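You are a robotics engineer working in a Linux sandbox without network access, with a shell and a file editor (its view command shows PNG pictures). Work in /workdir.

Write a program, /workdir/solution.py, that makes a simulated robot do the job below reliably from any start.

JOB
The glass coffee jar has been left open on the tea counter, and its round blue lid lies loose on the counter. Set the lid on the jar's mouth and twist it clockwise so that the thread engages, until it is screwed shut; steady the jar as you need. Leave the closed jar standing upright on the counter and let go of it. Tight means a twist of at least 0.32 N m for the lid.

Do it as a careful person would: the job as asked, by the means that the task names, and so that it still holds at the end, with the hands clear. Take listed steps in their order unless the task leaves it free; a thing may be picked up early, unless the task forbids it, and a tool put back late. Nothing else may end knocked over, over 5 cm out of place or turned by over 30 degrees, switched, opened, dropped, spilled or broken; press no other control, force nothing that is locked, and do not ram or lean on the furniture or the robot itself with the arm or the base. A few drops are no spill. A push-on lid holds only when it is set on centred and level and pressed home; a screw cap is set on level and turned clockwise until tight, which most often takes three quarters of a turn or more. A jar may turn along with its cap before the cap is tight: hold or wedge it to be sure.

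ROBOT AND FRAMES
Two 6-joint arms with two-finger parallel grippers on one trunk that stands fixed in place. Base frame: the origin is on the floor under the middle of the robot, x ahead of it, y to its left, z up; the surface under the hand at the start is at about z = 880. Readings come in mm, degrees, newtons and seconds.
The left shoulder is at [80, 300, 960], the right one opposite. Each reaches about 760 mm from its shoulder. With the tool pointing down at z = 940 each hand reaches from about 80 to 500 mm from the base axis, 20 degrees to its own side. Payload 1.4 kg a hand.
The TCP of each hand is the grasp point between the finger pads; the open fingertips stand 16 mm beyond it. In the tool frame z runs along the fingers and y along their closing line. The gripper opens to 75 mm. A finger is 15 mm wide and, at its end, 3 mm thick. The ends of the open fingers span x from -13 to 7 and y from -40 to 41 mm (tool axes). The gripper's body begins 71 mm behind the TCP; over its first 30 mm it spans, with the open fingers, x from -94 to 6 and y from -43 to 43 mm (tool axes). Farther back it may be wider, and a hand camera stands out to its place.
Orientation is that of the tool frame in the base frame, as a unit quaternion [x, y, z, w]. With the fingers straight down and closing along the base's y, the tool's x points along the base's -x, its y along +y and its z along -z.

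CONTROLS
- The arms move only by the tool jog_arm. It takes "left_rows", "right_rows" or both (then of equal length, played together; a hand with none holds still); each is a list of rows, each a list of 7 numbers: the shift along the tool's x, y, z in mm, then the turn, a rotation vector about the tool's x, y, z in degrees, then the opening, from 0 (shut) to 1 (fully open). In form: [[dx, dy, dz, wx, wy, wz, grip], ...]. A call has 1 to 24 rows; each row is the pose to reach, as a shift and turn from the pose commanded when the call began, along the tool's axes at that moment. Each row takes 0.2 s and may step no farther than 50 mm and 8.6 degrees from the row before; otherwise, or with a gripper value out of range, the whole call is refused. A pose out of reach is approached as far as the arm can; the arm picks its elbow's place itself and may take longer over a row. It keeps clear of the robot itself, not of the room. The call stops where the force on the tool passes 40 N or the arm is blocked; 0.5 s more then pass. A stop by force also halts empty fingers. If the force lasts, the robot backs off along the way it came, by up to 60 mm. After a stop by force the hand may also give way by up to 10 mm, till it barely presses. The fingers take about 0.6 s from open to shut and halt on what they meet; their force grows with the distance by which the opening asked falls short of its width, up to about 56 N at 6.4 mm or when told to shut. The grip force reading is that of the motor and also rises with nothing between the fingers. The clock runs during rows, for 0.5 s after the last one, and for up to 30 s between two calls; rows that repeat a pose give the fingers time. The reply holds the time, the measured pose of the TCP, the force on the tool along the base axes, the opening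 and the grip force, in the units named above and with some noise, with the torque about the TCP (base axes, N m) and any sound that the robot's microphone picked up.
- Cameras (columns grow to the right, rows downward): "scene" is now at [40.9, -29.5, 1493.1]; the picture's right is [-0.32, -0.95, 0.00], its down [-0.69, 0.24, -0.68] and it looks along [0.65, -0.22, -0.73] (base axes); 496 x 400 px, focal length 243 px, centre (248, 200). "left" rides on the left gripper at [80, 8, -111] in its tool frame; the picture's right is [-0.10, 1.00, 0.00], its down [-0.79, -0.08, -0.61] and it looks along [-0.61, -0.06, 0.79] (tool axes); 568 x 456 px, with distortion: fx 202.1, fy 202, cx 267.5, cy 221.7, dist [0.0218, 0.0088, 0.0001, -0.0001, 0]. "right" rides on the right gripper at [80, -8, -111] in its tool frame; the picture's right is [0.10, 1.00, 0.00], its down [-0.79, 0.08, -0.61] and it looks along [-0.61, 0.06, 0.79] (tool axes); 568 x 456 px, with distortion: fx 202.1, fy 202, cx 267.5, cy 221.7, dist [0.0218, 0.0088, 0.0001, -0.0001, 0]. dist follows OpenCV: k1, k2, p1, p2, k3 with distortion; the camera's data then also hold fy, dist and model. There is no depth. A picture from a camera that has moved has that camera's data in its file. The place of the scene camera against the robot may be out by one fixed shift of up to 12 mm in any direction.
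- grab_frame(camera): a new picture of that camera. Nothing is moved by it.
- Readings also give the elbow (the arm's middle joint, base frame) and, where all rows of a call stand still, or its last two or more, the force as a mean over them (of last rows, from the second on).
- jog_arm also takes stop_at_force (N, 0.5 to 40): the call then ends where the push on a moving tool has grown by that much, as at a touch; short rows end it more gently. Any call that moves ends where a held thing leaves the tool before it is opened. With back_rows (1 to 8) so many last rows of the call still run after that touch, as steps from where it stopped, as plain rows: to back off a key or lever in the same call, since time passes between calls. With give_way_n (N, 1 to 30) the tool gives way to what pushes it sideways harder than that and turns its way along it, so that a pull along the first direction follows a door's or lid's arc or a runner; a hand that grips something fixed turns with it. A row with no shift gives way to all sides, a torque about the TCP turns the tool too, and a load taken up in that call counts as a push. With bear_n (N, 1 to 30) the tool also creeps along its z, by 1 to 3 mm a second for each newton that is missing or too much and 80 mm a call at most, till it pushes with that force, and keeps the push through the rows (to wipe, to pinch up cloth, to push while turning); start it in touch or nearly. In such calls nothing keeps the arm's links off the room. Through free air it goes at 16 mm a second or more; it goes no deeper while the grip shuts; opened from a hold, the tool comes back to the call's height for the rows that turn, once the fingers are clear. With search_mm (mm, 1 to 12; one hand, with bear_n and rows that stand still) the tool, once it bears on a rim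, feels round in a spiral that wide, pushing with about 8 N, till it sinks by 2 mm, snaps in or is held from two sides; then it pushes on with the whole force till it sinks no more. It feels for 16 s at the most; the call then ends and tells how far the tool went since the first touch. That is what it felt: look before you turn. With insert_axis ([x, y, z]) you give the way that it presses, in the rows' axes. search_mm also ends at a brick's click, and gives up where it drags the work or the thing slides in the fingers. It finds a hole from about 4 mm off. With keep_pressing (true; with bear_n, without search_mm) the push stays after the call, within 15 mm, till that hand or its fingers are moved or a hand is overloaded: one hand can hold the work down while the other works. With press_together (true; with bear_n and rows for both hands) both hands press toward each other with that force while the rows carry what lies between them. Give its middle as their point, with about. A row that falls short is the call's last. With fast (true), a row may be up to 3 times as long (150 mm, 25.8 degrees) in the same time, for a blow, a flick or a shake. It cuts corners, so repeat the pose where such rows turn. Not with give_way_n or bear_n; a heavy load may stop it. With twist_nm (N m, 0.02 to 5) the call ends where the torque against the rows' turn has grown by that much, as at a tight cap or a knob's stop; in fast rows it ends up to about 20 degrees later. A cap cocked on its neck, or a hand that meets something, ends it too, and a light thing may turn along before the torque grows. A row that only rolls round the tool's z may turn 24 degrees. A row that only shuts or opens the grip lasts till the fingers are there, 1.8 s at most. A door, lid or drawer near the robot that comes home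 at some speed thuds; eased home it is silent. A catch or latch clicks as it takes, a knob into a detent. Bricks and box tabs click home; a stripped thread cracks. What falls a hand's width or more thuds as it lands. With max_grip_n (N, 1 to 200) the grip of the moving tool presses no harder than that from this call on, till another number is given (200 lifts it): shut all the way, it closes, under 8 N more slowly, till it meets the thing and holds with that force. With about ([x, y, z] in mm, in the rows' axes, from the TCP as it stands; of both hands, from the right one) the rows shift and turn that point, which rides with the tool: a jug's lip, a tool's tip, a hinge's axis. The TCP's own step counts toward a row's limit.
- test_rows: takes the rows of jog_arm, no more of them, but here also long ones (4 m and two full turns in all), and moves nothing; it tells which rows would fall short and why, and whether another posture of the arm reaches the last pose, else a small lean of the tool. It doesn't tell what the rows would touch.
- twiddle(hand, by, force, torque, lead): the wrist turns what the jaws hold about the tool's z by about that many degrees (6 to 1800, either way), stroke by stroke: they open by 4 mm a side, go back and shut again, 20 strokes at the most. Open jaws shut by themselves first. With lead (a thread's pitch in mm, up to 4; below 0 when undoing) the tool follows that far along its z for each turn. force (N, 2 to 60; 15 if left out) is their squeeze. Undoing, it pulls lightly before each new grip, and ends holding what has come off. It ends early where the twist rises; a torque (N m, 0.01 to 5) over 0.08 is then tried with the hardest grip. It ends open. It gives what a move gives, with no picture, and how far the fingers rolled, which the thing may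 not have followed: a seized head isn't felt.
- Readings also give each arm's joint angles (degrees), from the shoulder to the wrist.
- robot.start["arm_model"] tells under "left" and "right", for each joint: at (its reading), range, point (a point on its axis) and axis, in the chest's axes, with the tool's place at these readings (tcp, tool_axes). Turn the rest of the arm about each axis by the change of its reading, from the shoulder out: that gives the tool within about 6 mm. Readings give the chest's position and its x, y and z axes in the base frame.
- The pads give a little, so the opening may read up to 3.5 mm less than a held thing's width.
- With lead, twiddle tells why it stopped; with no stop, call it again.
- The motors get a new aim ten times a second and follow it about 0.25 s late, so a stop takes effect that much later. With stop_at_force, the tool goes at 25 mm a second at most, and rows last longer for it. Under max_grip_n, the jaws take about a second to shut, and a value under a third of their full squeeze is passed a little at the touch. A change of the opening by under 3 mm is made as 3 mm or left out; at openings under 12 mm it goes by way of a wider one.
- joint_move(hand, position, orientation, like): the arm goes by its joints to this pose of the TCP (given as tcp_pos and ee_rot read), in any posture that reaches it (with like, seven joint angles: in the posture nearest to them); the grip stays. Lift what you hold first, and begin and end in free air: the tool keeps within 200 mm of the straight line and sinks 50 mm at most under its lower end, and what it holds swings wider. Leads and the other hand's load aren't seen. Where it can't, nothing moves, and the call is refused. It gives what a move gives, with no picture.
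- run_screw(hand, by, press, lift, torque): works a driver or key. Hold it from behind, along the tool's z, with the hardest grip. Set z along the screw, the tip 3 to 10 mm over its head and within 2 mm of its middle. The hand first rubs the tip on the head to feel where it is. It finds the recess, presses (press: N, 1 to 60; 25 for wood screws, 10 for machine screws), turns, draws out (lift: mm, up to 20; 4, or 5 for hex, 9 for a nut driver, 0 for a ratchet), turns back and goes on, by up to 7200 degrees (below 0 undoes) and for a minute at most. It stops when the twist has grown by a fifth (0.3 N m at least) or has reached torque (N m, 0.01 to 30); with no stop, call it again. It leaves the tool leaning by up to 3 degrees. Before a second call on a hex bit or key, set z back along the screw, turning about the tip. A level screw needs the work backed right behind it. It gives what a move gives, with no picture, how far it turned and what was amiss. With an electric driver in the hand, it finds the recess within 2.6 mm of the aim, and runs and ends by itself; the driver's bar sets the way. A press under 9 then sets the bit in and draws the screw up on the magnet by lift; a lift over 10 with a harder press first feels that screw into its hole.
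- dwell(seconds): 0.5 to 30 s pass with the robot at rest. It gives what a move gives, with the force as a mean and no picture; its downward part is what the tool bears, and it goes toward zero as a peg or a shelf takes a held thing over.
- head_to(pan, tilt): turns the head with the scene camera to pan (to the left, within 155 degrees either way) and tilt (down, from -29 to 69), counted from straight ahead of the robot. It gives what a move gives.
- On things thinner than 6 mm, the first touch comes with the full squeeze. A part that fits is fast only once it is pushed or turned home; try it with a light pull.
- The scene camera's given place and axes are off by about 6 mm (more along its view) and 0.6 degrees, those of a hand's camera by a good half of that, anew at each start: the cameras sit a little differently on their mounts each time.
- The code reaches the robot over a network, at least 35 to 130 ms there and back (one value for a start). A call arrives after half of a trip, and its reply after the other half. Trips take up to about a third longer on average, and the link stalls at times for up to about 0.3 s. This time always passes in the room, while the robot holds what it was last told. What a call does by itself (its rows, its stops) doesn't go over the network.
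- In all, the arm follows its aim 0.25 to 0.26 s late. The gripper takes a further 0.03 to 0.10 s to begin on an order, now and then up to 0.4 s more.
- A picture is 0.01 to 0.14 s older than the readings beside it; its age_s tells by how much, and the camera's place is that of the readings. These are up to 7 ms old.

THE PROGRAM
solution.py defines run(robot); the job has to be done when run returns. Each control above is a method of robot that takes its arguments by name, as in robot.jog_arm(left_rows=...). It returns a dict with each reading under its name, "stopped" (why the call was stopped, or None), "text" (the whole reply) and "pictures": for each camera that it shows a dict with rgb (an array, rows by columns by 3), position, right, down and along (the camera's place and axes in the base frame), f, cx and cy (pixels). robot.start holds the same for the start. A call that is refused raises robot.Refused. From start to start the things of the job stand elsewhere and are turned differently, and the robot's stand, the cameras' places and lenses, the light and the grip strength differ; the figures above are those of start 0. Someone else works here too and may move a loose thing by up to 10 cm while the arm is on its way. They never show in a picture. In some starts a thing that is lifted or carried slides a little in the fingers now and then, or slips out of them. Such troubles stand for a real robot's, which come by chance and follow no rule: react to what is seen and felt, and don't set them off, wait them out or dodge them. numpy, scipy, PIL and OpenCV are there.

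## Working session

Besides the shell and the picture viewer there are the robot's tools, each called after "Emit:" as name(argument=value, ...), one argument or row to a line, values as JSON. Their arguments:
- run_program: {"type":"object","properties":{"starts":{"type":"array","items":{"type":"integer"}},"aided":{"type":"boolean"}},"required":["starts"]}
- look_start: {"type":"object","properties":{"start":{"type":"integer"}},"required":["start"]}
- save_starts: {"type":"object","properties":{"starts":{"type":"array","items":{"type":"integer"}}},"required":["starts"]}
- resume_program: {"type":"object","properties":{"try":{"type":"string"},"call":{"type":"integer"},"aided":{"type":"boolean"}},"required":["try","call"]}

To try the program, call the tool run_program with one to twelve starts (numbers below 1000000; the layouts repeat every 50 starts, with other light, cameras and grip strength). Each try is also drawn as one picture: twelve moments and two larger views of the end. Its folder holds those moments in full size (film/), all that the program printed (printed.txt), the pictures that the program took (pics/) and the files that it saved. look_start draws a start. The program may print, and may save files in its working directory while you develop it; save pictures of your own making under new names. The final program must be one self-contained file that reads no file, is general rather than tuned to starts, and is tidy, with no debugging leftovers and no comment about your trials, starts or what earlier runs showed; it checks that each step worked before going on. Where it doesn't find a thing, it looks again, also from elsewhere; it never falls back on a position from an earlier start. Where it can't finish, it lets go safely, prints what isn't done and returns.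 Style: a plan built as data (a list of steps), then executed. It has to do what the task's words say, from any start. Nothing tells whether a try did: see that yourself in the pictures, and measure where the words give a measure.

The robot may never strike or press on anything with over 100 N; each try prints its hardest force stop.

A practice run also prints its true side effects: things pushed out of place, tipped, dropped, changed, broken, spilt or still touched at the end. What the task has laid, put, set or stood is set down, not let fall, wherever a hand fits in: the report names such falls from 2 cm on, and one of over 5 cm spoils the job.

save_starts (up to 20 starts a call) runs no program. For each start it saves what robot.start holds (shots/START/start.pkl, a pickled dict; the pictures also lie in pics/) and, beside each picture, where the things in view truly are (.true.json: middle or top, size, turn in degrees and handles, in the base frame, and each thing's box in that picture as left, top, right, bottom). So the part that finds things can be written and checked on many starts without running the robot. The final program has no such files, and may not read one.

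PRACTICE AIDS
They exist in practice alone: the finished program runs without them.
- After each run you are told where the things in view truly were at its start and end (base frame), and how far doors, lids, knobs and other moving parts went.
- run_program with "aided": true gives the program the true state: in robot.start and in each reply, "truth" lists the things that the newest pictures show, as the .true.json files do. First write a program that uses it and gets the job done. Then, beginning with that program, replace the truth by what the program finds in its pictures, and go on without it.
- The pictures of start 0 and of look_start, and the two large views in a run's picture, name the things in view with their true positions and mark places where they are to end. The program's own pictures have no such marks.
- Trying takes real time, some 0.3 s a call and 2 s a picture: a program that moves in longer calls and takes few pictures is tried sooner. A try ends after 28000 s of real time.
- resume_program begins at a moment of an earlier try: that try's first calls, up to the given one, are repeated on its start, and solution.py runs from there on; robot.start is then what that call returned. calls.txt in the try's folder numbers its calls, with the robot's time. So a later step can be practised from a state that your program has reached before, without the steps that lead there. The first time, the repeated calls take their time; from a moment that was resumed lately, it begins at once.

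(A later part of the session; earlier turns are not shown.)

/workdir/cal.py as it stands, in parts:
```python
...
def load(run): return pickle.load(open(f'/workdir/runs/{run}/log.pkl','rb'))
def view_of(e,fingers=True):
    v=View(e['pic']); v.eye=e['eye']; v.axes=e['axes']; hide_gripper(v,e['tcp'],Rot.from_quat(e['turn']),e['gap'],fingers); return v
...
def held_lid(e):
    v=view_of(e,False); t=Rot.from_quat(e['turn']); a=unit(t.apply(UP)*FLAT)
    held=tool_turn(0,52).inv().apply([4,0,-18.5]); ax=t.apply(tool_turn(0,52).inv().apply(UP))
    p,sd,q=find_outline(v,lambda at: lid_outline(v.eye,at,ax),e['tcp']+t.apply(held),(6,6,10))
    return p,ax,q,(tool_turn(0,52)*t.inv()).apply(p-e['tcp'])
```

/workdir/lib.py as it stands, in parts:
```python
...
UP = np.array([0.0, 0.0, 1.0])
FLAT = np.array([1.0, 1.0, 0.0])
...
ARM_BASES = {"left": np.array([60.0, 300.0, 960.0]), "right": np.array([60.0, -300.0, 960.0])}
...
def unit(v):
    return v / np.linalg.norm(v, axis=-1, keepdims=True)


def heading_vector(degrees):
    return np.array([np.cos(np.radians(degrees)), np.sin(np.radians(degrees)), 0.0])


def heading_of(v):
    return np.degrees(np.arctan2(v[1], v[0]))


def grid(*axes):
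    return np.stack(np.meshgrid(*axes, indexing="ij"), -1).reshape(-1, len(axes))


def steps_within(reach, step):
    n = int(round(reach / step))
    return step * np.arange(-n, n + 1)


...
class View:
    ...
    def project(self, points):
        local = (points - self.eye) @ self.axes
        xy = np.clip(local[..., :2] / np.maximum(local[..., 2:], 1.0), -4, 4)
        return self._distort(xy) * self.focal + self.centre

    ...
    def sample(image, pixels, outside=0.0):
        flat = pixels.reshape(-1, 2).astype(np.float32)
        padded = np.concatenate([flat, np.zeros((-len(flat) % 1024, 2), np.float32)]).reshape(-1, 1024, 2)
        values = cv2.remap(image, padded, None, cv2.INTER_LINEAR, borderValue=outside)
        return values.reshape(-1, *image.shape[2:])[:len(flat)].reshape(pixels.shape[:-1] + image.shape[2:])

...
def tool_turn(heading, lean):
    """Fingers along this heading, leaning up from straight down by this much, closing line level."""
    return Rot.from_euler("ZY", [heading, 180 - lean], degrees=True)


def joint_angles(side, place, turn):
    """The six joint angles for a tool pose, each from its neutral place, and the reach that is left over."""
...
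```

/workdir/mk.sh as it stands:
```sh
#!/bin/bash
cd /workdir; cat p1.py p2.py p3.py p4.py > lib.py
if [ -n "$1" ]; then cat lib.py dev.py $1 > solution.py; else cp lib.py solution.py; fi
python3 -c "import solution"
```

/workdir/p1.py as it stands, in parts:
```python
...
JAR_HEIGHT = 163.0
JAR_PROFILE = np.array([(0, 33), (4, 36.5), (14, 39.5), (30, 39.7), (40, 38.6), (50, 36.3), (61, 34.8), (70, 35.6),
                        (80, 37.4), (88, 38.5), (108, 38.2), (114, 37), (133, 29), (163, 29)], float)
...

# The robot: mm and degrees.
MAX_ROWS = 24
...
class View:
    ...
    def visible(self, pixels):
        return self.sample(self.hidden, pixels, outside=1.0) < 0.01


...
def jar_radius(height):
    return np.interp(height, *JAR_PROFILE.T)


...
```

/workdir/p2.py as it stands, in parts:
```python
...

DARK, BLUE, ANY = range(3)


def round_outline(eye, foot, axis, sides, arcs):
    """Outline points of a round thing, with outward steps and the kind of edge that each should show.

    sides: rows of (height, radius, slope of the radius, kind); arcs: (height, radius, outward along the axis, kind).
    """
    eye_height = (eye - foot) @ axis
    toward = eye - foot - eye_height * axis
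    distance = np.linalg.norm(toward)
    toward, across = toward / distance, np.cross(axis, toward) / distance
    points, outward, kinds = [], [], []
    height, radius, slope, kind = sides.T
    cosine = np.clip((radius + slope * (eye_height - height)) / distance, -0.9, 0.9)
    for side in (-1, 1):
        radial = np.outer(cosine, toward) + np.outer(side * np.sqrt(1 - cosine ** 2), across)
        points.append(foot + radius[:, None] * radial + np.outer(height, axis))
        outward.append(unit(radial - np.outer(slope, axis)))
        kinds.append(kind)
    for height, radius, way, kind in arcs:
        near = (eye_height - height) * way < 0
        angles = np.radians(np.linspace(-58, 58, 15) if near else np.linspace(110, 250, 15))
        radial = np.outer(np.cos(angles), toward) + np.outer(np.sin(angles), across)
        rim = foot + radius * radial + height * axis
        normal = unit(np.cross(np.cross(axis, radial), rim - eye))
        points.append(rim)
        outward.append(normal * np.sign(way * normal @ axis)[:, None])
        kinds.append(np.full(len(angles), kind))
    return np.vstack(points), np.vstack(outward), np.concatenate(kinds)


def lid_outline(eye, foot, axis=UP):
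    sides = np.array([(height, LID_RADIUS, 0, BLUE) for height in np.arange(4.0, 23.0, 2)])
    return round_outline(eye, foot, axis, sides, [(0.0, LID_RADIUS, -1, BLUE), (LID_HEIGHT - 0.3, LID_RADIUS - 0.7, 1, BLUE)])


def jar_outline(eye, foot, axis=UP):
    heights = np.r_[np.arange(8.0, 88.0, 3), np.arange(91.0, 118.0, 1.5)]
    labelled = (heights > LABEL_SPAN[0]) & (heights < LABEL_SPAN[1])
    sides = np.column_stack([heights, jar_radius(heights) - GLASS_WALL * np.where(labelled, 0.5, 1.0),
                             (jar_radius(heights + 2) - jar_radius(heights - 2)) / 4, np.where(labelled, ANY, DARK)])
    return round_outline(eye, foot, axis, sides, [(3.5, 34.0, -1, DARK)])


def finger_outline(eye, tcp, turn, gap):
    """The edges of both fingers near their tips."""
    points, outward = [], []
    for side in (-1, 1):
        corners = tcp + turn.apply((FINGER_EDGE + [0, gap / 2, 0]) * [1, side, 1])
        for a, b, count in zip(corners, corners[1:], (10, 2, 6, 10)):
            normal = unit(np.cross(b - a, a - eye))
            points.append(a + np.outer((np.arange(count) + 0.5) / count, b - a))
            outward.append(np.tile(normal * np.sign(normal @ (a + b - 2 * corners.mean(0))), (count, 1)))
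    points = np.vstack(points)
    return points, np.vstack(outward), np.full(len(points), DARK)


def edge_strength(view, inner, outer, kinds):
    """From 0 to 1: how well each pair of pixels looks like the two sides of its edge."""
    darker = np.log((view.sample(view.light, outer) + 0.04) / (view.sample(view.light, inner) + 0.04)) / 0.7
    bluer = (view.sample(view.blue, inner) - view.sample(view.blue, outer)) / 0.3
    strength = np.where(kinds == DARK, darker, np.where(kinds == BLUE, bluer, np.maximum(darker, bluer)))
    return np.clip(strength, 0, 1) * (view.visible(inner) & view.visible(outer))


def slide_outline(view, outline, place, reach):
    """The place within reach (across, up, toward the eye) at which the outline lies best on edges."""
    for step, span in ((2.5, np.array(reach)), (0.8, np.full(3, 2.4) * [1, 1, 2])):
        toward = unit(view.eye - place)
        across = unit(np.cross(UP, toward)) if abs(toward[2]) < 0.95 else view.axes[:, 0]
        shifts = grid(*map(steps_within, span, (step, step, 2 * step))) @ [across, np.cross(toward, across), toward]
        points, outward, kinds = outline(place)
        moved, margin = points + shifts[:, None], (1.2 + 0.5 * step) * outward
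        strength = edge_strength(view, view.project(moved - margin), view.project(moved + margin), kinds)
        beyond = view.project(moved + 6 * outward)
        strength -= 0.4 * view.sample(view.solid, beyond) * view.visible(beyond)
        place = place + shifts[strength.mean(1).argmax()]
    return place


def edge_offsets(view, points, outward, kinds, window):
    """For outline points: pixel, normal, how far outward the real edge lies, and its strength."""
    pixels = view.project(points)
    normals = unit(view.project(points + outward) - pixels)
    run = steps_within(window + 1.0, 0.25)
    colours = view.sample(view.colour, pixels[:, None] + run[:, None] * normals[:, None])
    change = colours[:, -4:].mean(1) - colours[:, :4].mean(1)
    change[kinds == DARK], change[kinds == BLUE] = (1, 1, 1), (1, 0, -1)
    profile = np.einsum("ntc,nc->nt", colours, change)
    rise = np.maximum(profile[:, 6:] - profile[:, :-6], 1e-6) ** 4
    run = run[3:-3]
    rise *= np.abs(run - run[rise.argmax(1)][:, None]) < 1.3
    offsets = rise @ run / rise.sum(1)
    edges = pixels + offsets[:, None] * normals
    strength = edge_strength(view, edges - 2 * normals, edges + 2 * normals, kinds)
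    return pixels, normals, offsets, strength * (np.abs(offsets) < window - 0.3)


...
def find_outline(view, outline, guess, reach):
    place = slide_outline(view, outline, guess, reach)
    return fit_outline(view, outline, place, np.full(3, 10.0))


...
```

View /workdir/my/a3.png

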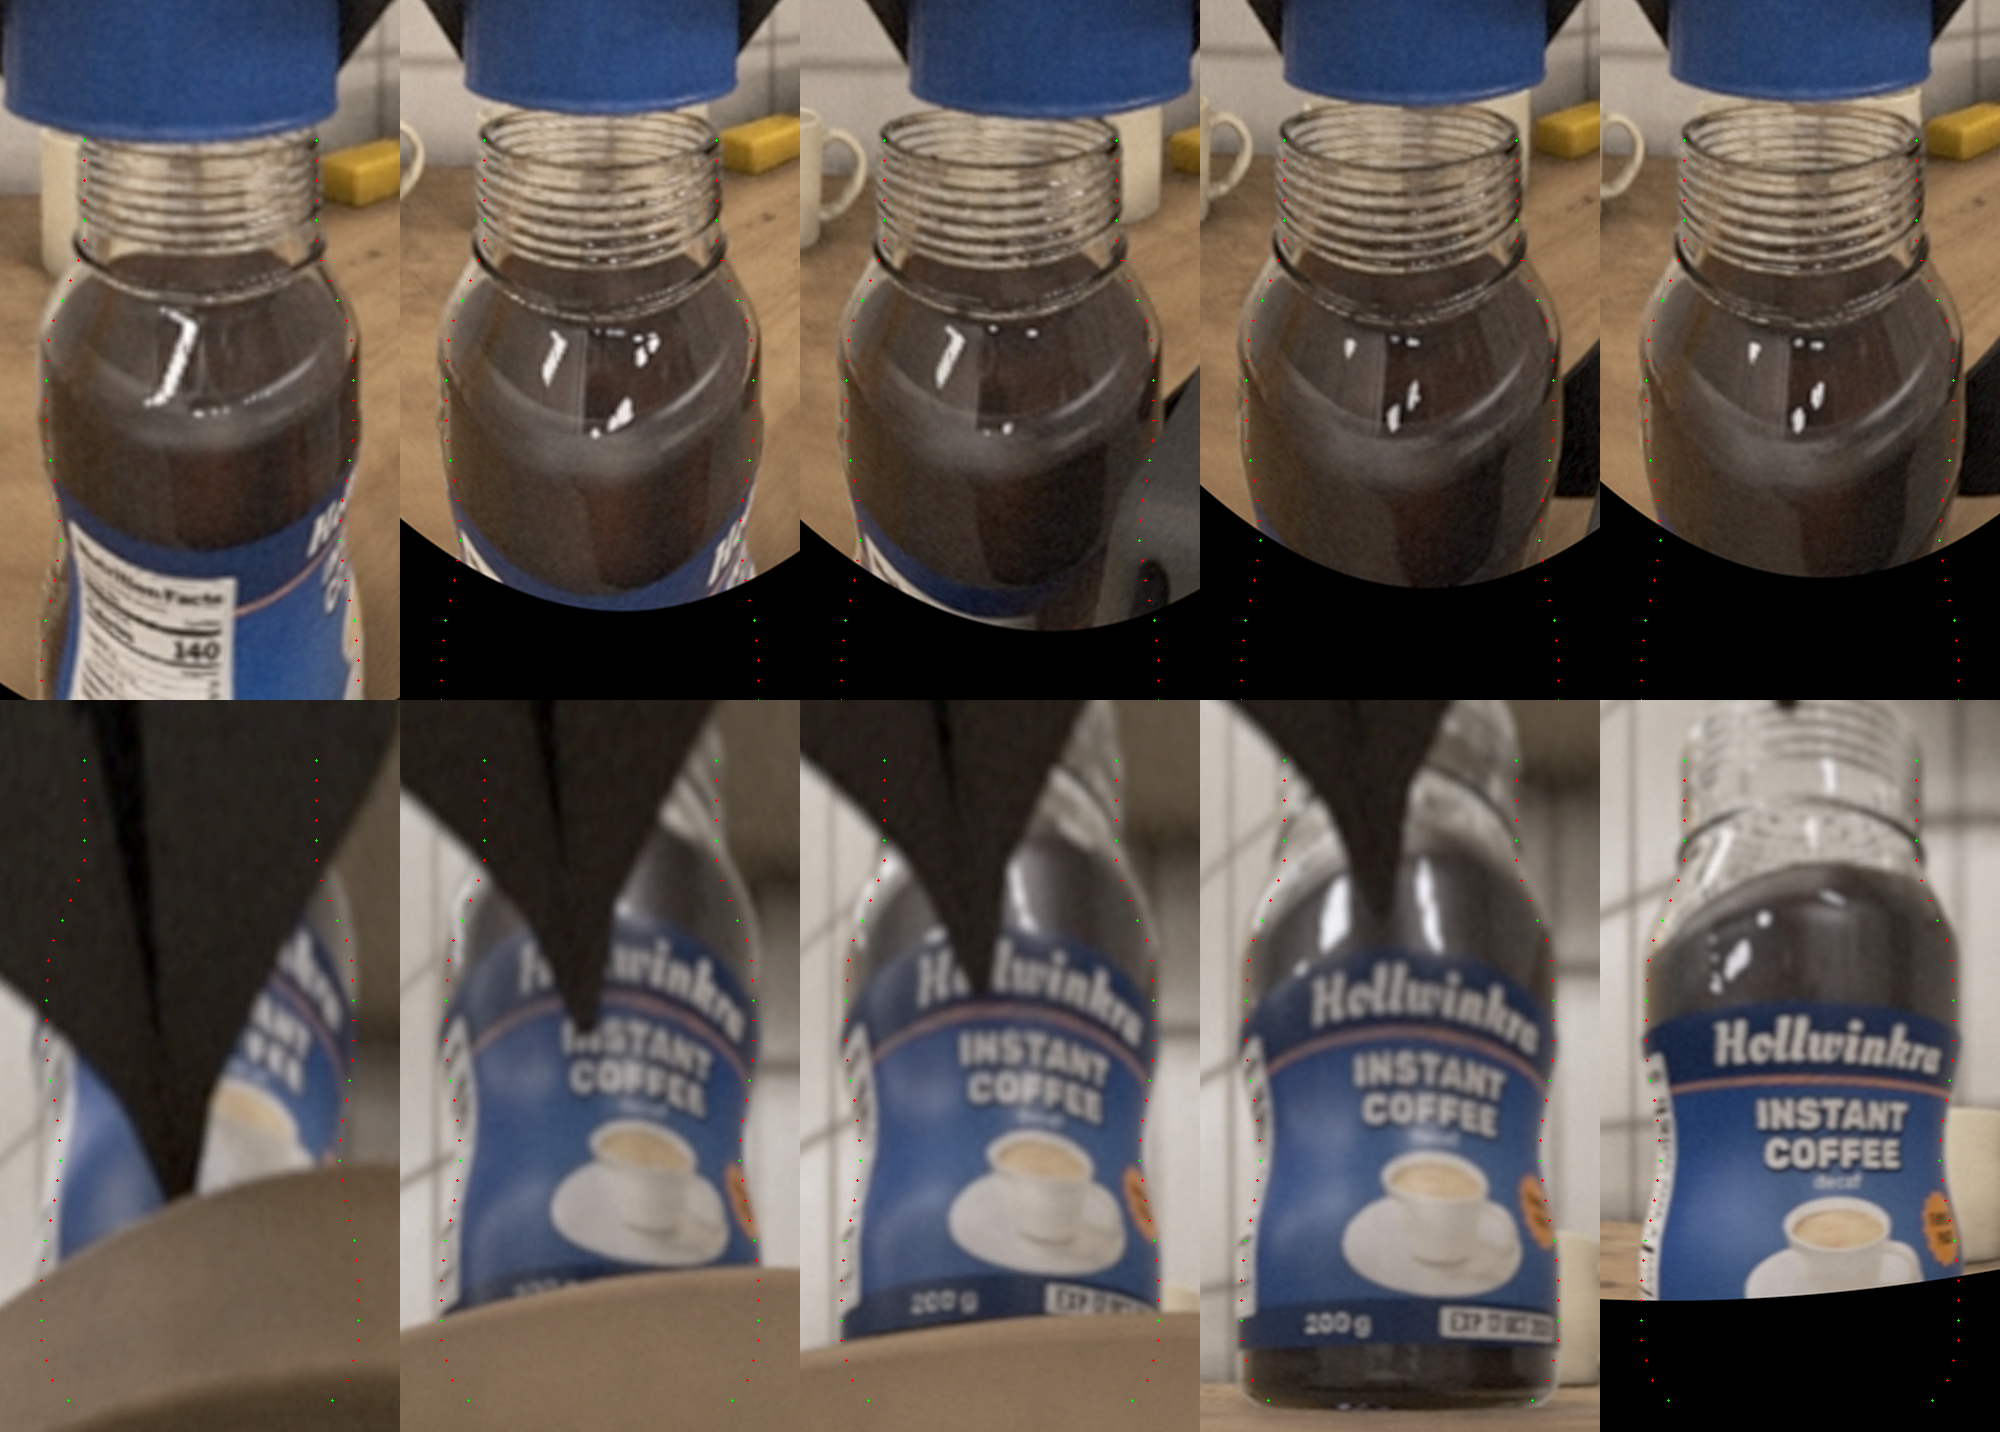

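```bash
cd /workdir && ls shots/0 shots/0/pics && cat > t14.py <<'EOF'
from cal import *
import json,glob
rows=[]
for s in range(40):
    T={}
    for f in glob.glob(f'shots/{s}/pics/*.true.json'):
        j=json.load(open(f))
        for t in (j if isinstance(j,list) else j.get('things',[])): T[t['name']]=t
    lid=np.array(T['lid']['centre']);jar=np.array(T['coffee jar']['centre'])
    def spare(side,p,z,lean,dep):
        h=heading_of(p-ARM_BASES[side]); return joint_angles(side,p*FLAT+z*UP-dep*heading_vector(h),tool_turn(h,lean))[1]
    mugs=min(np.linalg.norm((np.array(t['centre'])-lid)[:2]) for n,t in T.items() if n not in('lid','coffee jar') and 'drawer' not in n)
    print(s,lid[:2],jar[:2],'dl %.0f'%np.linalg.norm((lid-ARM_BASES['left'])[:2]),'spare lid %.0f %.0f'%(spare('left',lid,899,52,4),spare('left',lid,899,55,8)),'(right %.0f)'%spare('right',lid,899,52,4),'jar %.0f %.0f'%(spare('right',jar,1032,62,0),spare('right',jar,1032,80,0)),'%.0f'%mugs)
EOF
python3 t14.py
```

```text
shots/0:
pics
start.pkl

shots/0/pics:
000_left.json
000_left.png
000_left.true.json
000_right.json
000_right.png
000_right.true.json
000_scene.json
000_scene.png
000_scene.true.json
0 [590.  23.] [550. -88.] dl 598 spare lid 87 102 (right 65) jar 124 191 376
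1 [640.  64.] [588. -52.] dl 626 spare lid 60 75 (right 3) jar 82 147 757
2 [626. 117.] [ 595. -164.] dl 595 spare lid 90 105 (right -15) jar 109 175 756
3 [594.  19.] [553. -98.] dl 603 spare lid 82 97 (right 64) jar 125 192 500
4 [592. 127.] [ 570. -154.] dl 559 spare lid 124 139 (right 6) jar 127 194 500
5 [632. 125.] [600. -22.] dl 598 spare lid 87 102 (right -24) jar 62 125 755
6 [552.  63.] [500. -96.] dl 546 spare lid 136 152 (right 74) jar 163 233 332
7 [561. 141.] [535. -28.] dl 526 spare lid 156 171 (right 20) jar 113 179 294
8 [596.  17.] [ 508. -269.] dl 606 spare lid 79 94 (right 63) jar 190 262 500
9 [565. 110.] [ 579. -143.] dl 540 spare lid 143 158 (right 36) jar 117 184 500
10 [617.  76.] [ 595. -130.] dl 600 spare lid 85 100 (right 15) jar 101 167 501
11 [643. 120.] [ 614. -175.] dl 610 spare lid 75 90 (right -30) jar 95 161 755
12 [581. 135.] [563.  37.] dl 547 spare lid 136 151 (right 9) jar 63 127 501
13 [550. 109.] [541. -28.] dl 526 spare lid 155 171 (right 48) jar 108 174 502
14 [633. 144.] [606. -12.] dl 594 spare lid 91 106 (right -36) jar 53 116 754
15 [558. 103.] [544. -80.] dl 536 spare lid 146 162 (right 46) jar 126 193 339
16 [576.  55.] [504. -66.] dl 571 spare lid 113 128 (right 60) jar 150 219 500
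17 [618.  84.] [ 574. -222.] dl 598 spare lid 87 102 (right 10) jar 135 203 501
18 [582.  51.] [ 538. -126.] dl 578 spare lid 106 121 (right 57) jar 144 213 500
19 [597. 126.] [ 573. -142.] dl 564 spare lid 119 134 (right 2) jar 121 188 501
20 [597. 151.] [576.  17.] dl 557 spare lid 126 141 (right -13) jar 63 127 501
21 [648.   9.] [573. -95.] dl 656 spare lid 31 46 (right 23) jar 108 175 755
22 [571.  95.] [499. -17.] dl 551 spare lid 132 148 (right 41) jar 133 201 501
23 [611. 150.] [563. -51.] dl 571 spare lid 113 128 (right -23) jar 101 167 756
24 [588. 149.] [568.  31.] dl 549 spare lid 133 149 (right -5) jar 62 126 501
25 [592.  67.] [ 534. -153.] dl 581 spare lid 103 119 (right 40) jar 154 223 501
26 [615.  36.] [ 578. -157.] dl 615 spare lid 71 86 (right 38) jar 121 188 501
27 [568.  12.] [540. -92.] dl 584 spare lid 100 116 (right 89) jar 133 200 501
28 [597. 101.] [ 550. -101.] dl 573 spare lid 111 126 (right 17) jar 128 195 754
29 [560.  65.] [ 549. -243.] dl 552 spare lid 130 146 (right 67) jar 157 227 501
30 [573.  88.] [ 528. -141.] dl 555 spare lid 128 143 (right 43) jar 156 225 484
31 [595.  46.] [ 548. -144.] dl 592 spare lid 92 108 (right 49) jar 141 210 501
32 [617.  78.] [595. -58.] dl 600 spare lid 85 101 (right 14) jar 79 143 501
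33 [639.  25.] [ 585. -254.] dl 641 spare lid 45 61 (right 23) jar 129 197 756
34 [626.  -4.] [ 561. -192.] dl 642 spare lid 44 59 (right 48) jar 141 209 500
35 [618.  85.] [585. -44.] dl 598 spare lid 87 102 (right 10) jar 82 146 500
36 [568.  73.] [ 484. -130.] dl 556 spare lid 127 142 (right 56) jar 184 256 484
37 [645.  60.] [ 548. -157.] dl 632 spare lid 54 69 (right 1) jar 144 213 756
38 [592. 129.] [565. -37.] dl 559 spare lid 124 140 (right 4) jar 94 159 501
39 [568.  81.] [500.  -8.] dl 553 spare lid 130 145 (right 51) jar 129 196 501
```

```bash
cd /workdir && cat > t15.py <<'EOF'
from cal import *
# darkness of rings (r,h) averaged over side angles, for views with known pose
views=[]
for run,i in (('007_start0',7),('007_start0',8),('008_start0',5),('008_start0',6),('008_start0',7),('008_start0',8),('013_start0',0),('013_start0',1)):
    e=load(run)[i]; p,ax,q,rel=held_lid(e)
    T=e['truth']; foot=p+13*ax+np.array(T['coffee jar']['centre'])*FLAT+880*UP-T['lid']['centre']
    views.append((view_of(e),foot))
def ringfit(v,foot,r0,h0,angs):
    t=unit((v.eye-foot)*FLAT); a=np.cross(UP,t); best=None
    G=grid(r0+steps_within(2,.1),h0+steps_within(2,.1),steps_within(1.5,.15))
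    A=np.radians(np.r_[angs,-angs]); rad=np.outer(np.cos(A),t)+np.outer(np.sin(A),a)
    P=foot+G[:,0,None,None]*rad+G[:,1,None,None]*UP+G[:,2,None,None]*a
    s=v.sample(v.light,v.project(P)).mean(1); return G[s.argmin()],s.min()
for v,f in views:
    print('collar',*ringfit(v,f,31,134.5,np.arange(45,101,4.)),'rim',*ringfit(v,f,28.8,162.5,np.arange(20,130,4.)),'el %.0f'%(v.eye-f)[2])
EOF
python3 t15.py
```

```text
collar [ 30.1 134.6  -0.8] 0.3492898 rim [ 26.8 164.5  -1.5] 0.45737 el 198
collar [ 30.7 134.4  -0.6] 0.31381446 rim [ 28.9 161.6   0. ] 0.48348898 el 198
collar [ 30.8 134.2  -0.4] 0.313026 rim [ 28.8 161.5  -0.1] 0.4497087 el 198
collar [ 30.6 134.9  -0.6] 0.29497555 rim [ 28.7 162.1  -0.3] 0.44651726 el 201
collar [ 30.7 134.5   0. ] 0.27822217 rim [ 28.8 161.7   0.3] 0.45093432 el 200
collar [ 30.7 134.4   0. ] 0.28516698 rim [ 28.8 161.7   0.3] 0.4512994 el 200
collar [ 30.9 133.9  -0.6] 0.31506556 rim [ 28.8 161.5  -0.4] 0.44074556 el 201
collar [ 31.  133.4  -0.3] 0.30412307 rim [ 28.9 161.1  -0.1] 0.43121555 el 203
```

```bash
cd /workdir && python3 - <<'EOF'
s=open('/workdir/p1.py').read()
a=s.index('JAR_PROFILE'); b=s.index('# The robot: mm')
s=s[:a]+'''JAR_PROFILE = np.array([(0, 36), (3, 39), (7, 40), (32, 40), (43, 38.8), (52, 37), (62, 36), (72, 37), (82, 38.8),
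                        (92, 40), (112, 40), (120, 37.5), (132, 30), (163, 30)], float)  # height, radius
COLLAR, RIM = (134.4, 30.7), (161.6, 28.8)  # height and radius of two rings on the neck that show dark
LABEL_SPAN = (13.0, 92.0)
GLASS_WALL = 1.6

'''+s[b:]
open('/workdir/p1.py','w').write(s)
s=open('/workdir/p2.py').read()
s=s.replace("DARK, BLUE, ANY = range(3)","# Kinds of edge: darker inside, bluer inside, either of these, or a thin dark line.\nDARK, BLUE, ANY, LINE = range(4)")
a=s.index('def jar_outline'); b=s.index('def finger_outline')
s=s[:a]+'''def jar_outline(eye, foot):
    heights = np.r_[np.arange(8.0, 92.0, 4), np.arange(94.0, 114.0, 3), np.arange(142.0, 161.0, 3)]
    inset = np.select([heights > COLLAR[0], (heights > LABEL_SPAN[0]) & (heights < LABEL_SPAN[1])], [0.0, 0.4], 1.0)
    sides = np.column_stack([heights, jar_radius(heights) - GLASS_WALL * inset,
                             (jar_radius(heights + 2) - jar_radius(heights - 2)) / 4, np.where(inset == 0.4, ANY, DARK)])
    rings = [(*COLLAR, np.arange(42, 100, 4)), (*RIM, np.arange(25, 150, 10))]
    return round_outline(eye, foot, UP, sides, [(2.5, 36.5, -1, DARK)], rings)


'''+s[b:]
a=s.index('def round_outline'); b=s.index('def lid_outline')
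s=s[:a]+'''def round_outline(eye, foot, axis, sides, ends, rings=()):
    """Outline points of a round thing, with outward steps and the kind of edge that each should show.

    sides: rows of (height, radius, slope of the radius, kind); ends: (height, radius, way along the axis, kind);
    rings: (height, radius, angles to either side of the eye's direction).
    """
    eye_height = (eye - foot) @ axis
    toward = eye - foot - eye_height * axis
    distance = np.linalg.norm(toward)
    toward, across = toward / distance, np.cross(axis, toward) / distance

    def flank(side):
        height, radius, slope, kind = sides.T
        cosine = np.clip((radius + slope * (eye_height - height)) / distance, -0.9, 0.9)
        radial = np.outer(cosine, toward) + np.outer(side * np.sqrt(1 - cosine ** 2), across)
        return foot + radius[:, None] * radial + np.outer(height, axis), unit(radial - np.outer(slope, axis)), kind

    def arc(height, radius, way, kind, angles):
        radial = np.outer(np.cos(np.radians(angles)), toward) + np.outer(np.sin(np.radians(angles)), across)
        points = foot + radius * radial + height * axis
        normal = unit(np.cross(np.cross(axis, radial), points - eye))
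        return points, normal * np.where(way * normal @ axis < 0, -1, 1)[:, None], np.full(len(angles), kind)

    near, far = np.linspace(-58, 58, 15), np.linspace(110, 250, 15)
    parts = [flank(-1), flank(1)]
    parts += [arc(height, radius, way, kind, near if (eye_height - height) * way < 0 else far)
              for height, radius, way, kind in ends]
    parts += [arc(height, radius, 1, LINE, np.r_[-angles, angles]) for height, radius, angles in rings]
    return tuple(np.concatenate(column) for column in zip(*parts))


'''+s[b:]
a=s.index('def edge_strength'); b=s.index('def slide_outline')
s=s[:a]+'''def edge_strength(view, inner, outer, kinds):
    """From 0 to 1: how well each pair of pixels looks like the two sides of its edge."""
    inside, between, outside = (np.log(view.sample(view.light, pixels) + 0.04)
                                for pixels in (inner, (inner + outer) / 2, outer))
    darker, line = (outside - inside) / 0.7, (np.minimum(inside, outside) - between) / 0.35
    bluer = (view.sample(view.blue, inner) - view.sample(view.blue, outer)) / 0.3
    strength = np.select([kinds == DARK, kinds == BLUE, kinds == LINE], [darker, bluer, line], np.maximum(darker, bluer))
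    return np.clip(strength, 0, 1) * (view.visible(inner) & view.visible(outer))


'''+s[b:]
s=s.replace("""        strength -= 0.4 * view.sample(view.solid, beyond) * view.visible(beyond)""","""        strength -= 0.4 * view.sample(view.solid, beyond) * view.visible(beyond) * (kinds != LINE)""")
s=s.replace("""    change[kinds == DARK], change[kinds == BLUE] = (1, 1, 1), (1, 0, -1)
    profile = np.einsum("ntc,nc->nt", colours, change)
    rise = np.maximum(profile[:, 6:] - profile[:, :-6], 1e-6) ** 4
""","""    change[(kinds == DARK) | (kinds == LINE)], change[kinds == BLUE] = (1, 1, 1), (1, 0, -1)
    profile = np.einsum("ntc,nc->nt", colours, change)
    before, middle, after = profile[:, :-6], profile[:, 3:-3], profile[:, 6:]
    rise = np.maximum(np.where(kinds[:, None] == LINE, before + after - 2 * middle, after - before), 1e-6) ** 4
""")
open('/workdir/p2.py','w').write(s)
EOF
./mk.sh; cat > t16.py <<'EOF'
from cal import *
import time
rng=np.random.default_rng(0)
for run,i in (('007_start0',7),('007_start0',8),('008_start0',5),('008_start0',6),('008_start0',7),('008_start0',8),('013_start0',0),('013_start0',1),('010_start0',0)):
    e=load(run)[i]; p,ax,q,rel=held_lid(e)
    T=e['truth']; foot=p+13*ax+np.array(T['coffee jar']['centre'])*FLAT+880*UP-T['lid']['centre']
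    v=view_of(e); t=unit((foot-v.eye)*FLAT); B=np.array([t,np.cross(UP,t),UP]); out=[]
    for k in range(3):
        t0=time.time(); r,sd,q=find_outline(v,lambda at: jar_outline(v.eye,at),foot+rng.normal(size=3)*8,(32,25,40)); out+= [B@(r-foot),'%.2f'%q]
    print(run,i,*out,sd,'%.1fs'%(time.time()-t0))
for run,idx in (('007_start0',(0,1,5,6,9)),('008_start0',(0,1,2,3)),('009_start0',(10,12,14))):
  for i in idx:
    e=load(run)[i]; foot=np.array(e['truth']['coffee jar']['centre'])*FLAT+892*UP-2.6*heading_vector(18)+heading_vector(108)
    v=view_of(e); t=unit((foot-v.eye)*FLAT); B=np.array([t,np.cross(UP,t),UP]); out=[]
    for k in range(3):
        r,sd,q=find_outline(v,lambda at: jar_outline(v.eye,at),foot+rng.normal(size=3)*8,(32,25,40)); out+= [B@(r-foot),'%.2f'%q]
    print(run,i,*out,sd)
EOF
python3 t16.py
```

```text
007_start0 7 [-2.2 -0.2  1.9] 0.41 [-1.1  0.1  1.4] 0.31 [-2.7 -0.3  2.1] 0.42 [0.6 0.5 0.6] 0.3s
007_start0 8 [-1.6  0.3  0.9] 0.30 [-1.7  0.2  1. ] 0.30 [-1.5  0.3  0.9] 0.30 [0.5 0.3 0.4] 0.4s
008_start0 5 [-0.4  0.   0.2] 0.35 [-0.7  0.1  0.3] 0.33 [-0.7  0.1  0.3] 0.33 [0.5 0.3 0.4] 0.3s
008_start0 6 [-1.2  0.2  1.2] 0.35 [-1.1  0.3  1.2] 0.35 [-0.7  0.3  1. ] 0.37 [0.4 0.3 0.3] 0.3s
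008_start0 7 [-0.7 -0.1  0.7] 0.33 [-0.8 -0.1  0.7] 0.31 [-0.7 -0.1  0.7] 0.32 [0.4 0.3 0.3] 0.3s
008_start0 8 [-1.1 -0.1  0.8] 0.31 [-1.1 -0.1  0.8] 0.33 [-1.  -0.1  0.8] 0.32 [0.4 0.3 0.4] 0.3s
013_start0 0 [-2.4  0.5  0.6] 0.32 [-2.6  0.5  0.6] 0.33 [-2.5  0.5  0.6] 0.33 [0.5 0.2 0.4] 0.3s
013_start0 1 [-2.6  0.   0.3] 0.28 [-2.3 -0.   0.1] 0.30 [-2.4 -0.   0.1] 0.29 [0.6 0.2 0.4] 0.3s
010_start0 0 [0.4 0.  1.3] 0.27 [0.6 0.  1.3] 0.26 [0.5 0.  1.3] 0.27 [0.2 0.7 0.5] 0.3s
007_start0 0 [ 3.6  2.3 -3.1] 0.51 [ 3.5  2.3 -3.1] 0.52 [ 3.6  2.3 -3.1] 0.51 [0.5 0.3 0.3]
007_start0 1 [ 3.1  2.3 -2.8] 0.50 [ 3.3  2.2 -2.9] 0.50 [ 3.2  2.2 -2.9] 0.50 [0.4 0.2 0.3]
007_start0 5 [-3.3  3.7 -3.3] 0.54 [-3.3  3.7 -3.3] 0.54 [-3.2  3.8 -3.2] 0.54 [0.6 0.3 0.5]
007_start0 6 [25.4  2.4 27.1] 0.30 [25.2  2.4 27.1] 0.30 [25.9  2.5 27.3] 0.30 [1.8 0.9 0.7]
007_start0 9 [19.1  1.  24.8] 0.33 [19.1  1.1 24.7] 0.33 [18.5  0.9 24. ] 0.33 [1.2 0.6 0.7]
008_start0 0 [16.7  1.6 27.9] 0.30 [17.2  1.8 28.2] 0.29 [16.6  1.6 27.8] 0.30 [1.1 0.6 1.2]
008_start0 1 [14.4 -0.4 29.6] 0.20 [13.5 -0.7 25.9] 0.21 [11.4 -1.  18.5] 0.16 [1.  0.6 3.6]
008_start0 2 [ 10.2   1.8 -10. ] 0.14 [ 9.4  1.8 -8. ] 0.16 [ 9.8  1.8 -8.5] 0.15 [1.2 0.7 2.9]
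008_start0 3 [12.1  1.4 -5.5] 0.06 [7.3 1.2 0.3] 0.06 [16.1 -1.8 34.8] 0.12 [1.4 0.8 3. ]
009_start0 10 [ 9.4 -3.  17.7] 0.24 [ 8.7 -2.7  9.7] 0.27 [ 9.1 -3.1 17.8] 0.23 [1.1 0.5 1. ]
009_start0 12 [ 4.8 -1.4 -3.7] 0.32 [-2.2  0.4 -3.4] 0.44 [-2.2  0.4 -3.4] 0.44 [0.7 0.3 0.1]
009_start0 14 [-1.9 -0.3 -1.3] 0.42 [ 8.7 -2.7  2.8] 0.40 [ 8.7 -2.7  2.8] 0.39 [0.6 0.3 0.5]
```

```bash
cd /workdir && ls && cat mk.sh && wc -l p1.py p2.py p3.py p4.py dev.py
```

```text
cal.py
dev.py
kin.py
lib.py
lst.py
mk.sh
mont.py
my
p1.py
p2.py
p3.py
p4.py
pics
rect.py
runs
shots
showlog.py
solution.py
start0
t1.py
t10.py
t11.py
t12.py
t13.py
t14.py
t15.py
t16.py
t2.py
t3.py
t4.py
t5.py
t6.py
t7.py
t8.py
t9.py
vis.py
x1.py
x10.py
x11.py
x12.py
x13.py
x2.py
x3.py
x4.py
x5.py
x6.py
x7.py
x8.py
x9.py
#!/bin/bash
cd /workdir; cat p1.py p2.py p3.py p4.py > lib.py
if [ -n "$1" ]; then cat lib.py dev.py $1 > solution.py; else cp lib.py solution.py; fi
python3 -c "import solution"
  206 p1.py
  142 p2.py
  178 p3.py
  133 p4.py
   75 dev.py
  734 total
```

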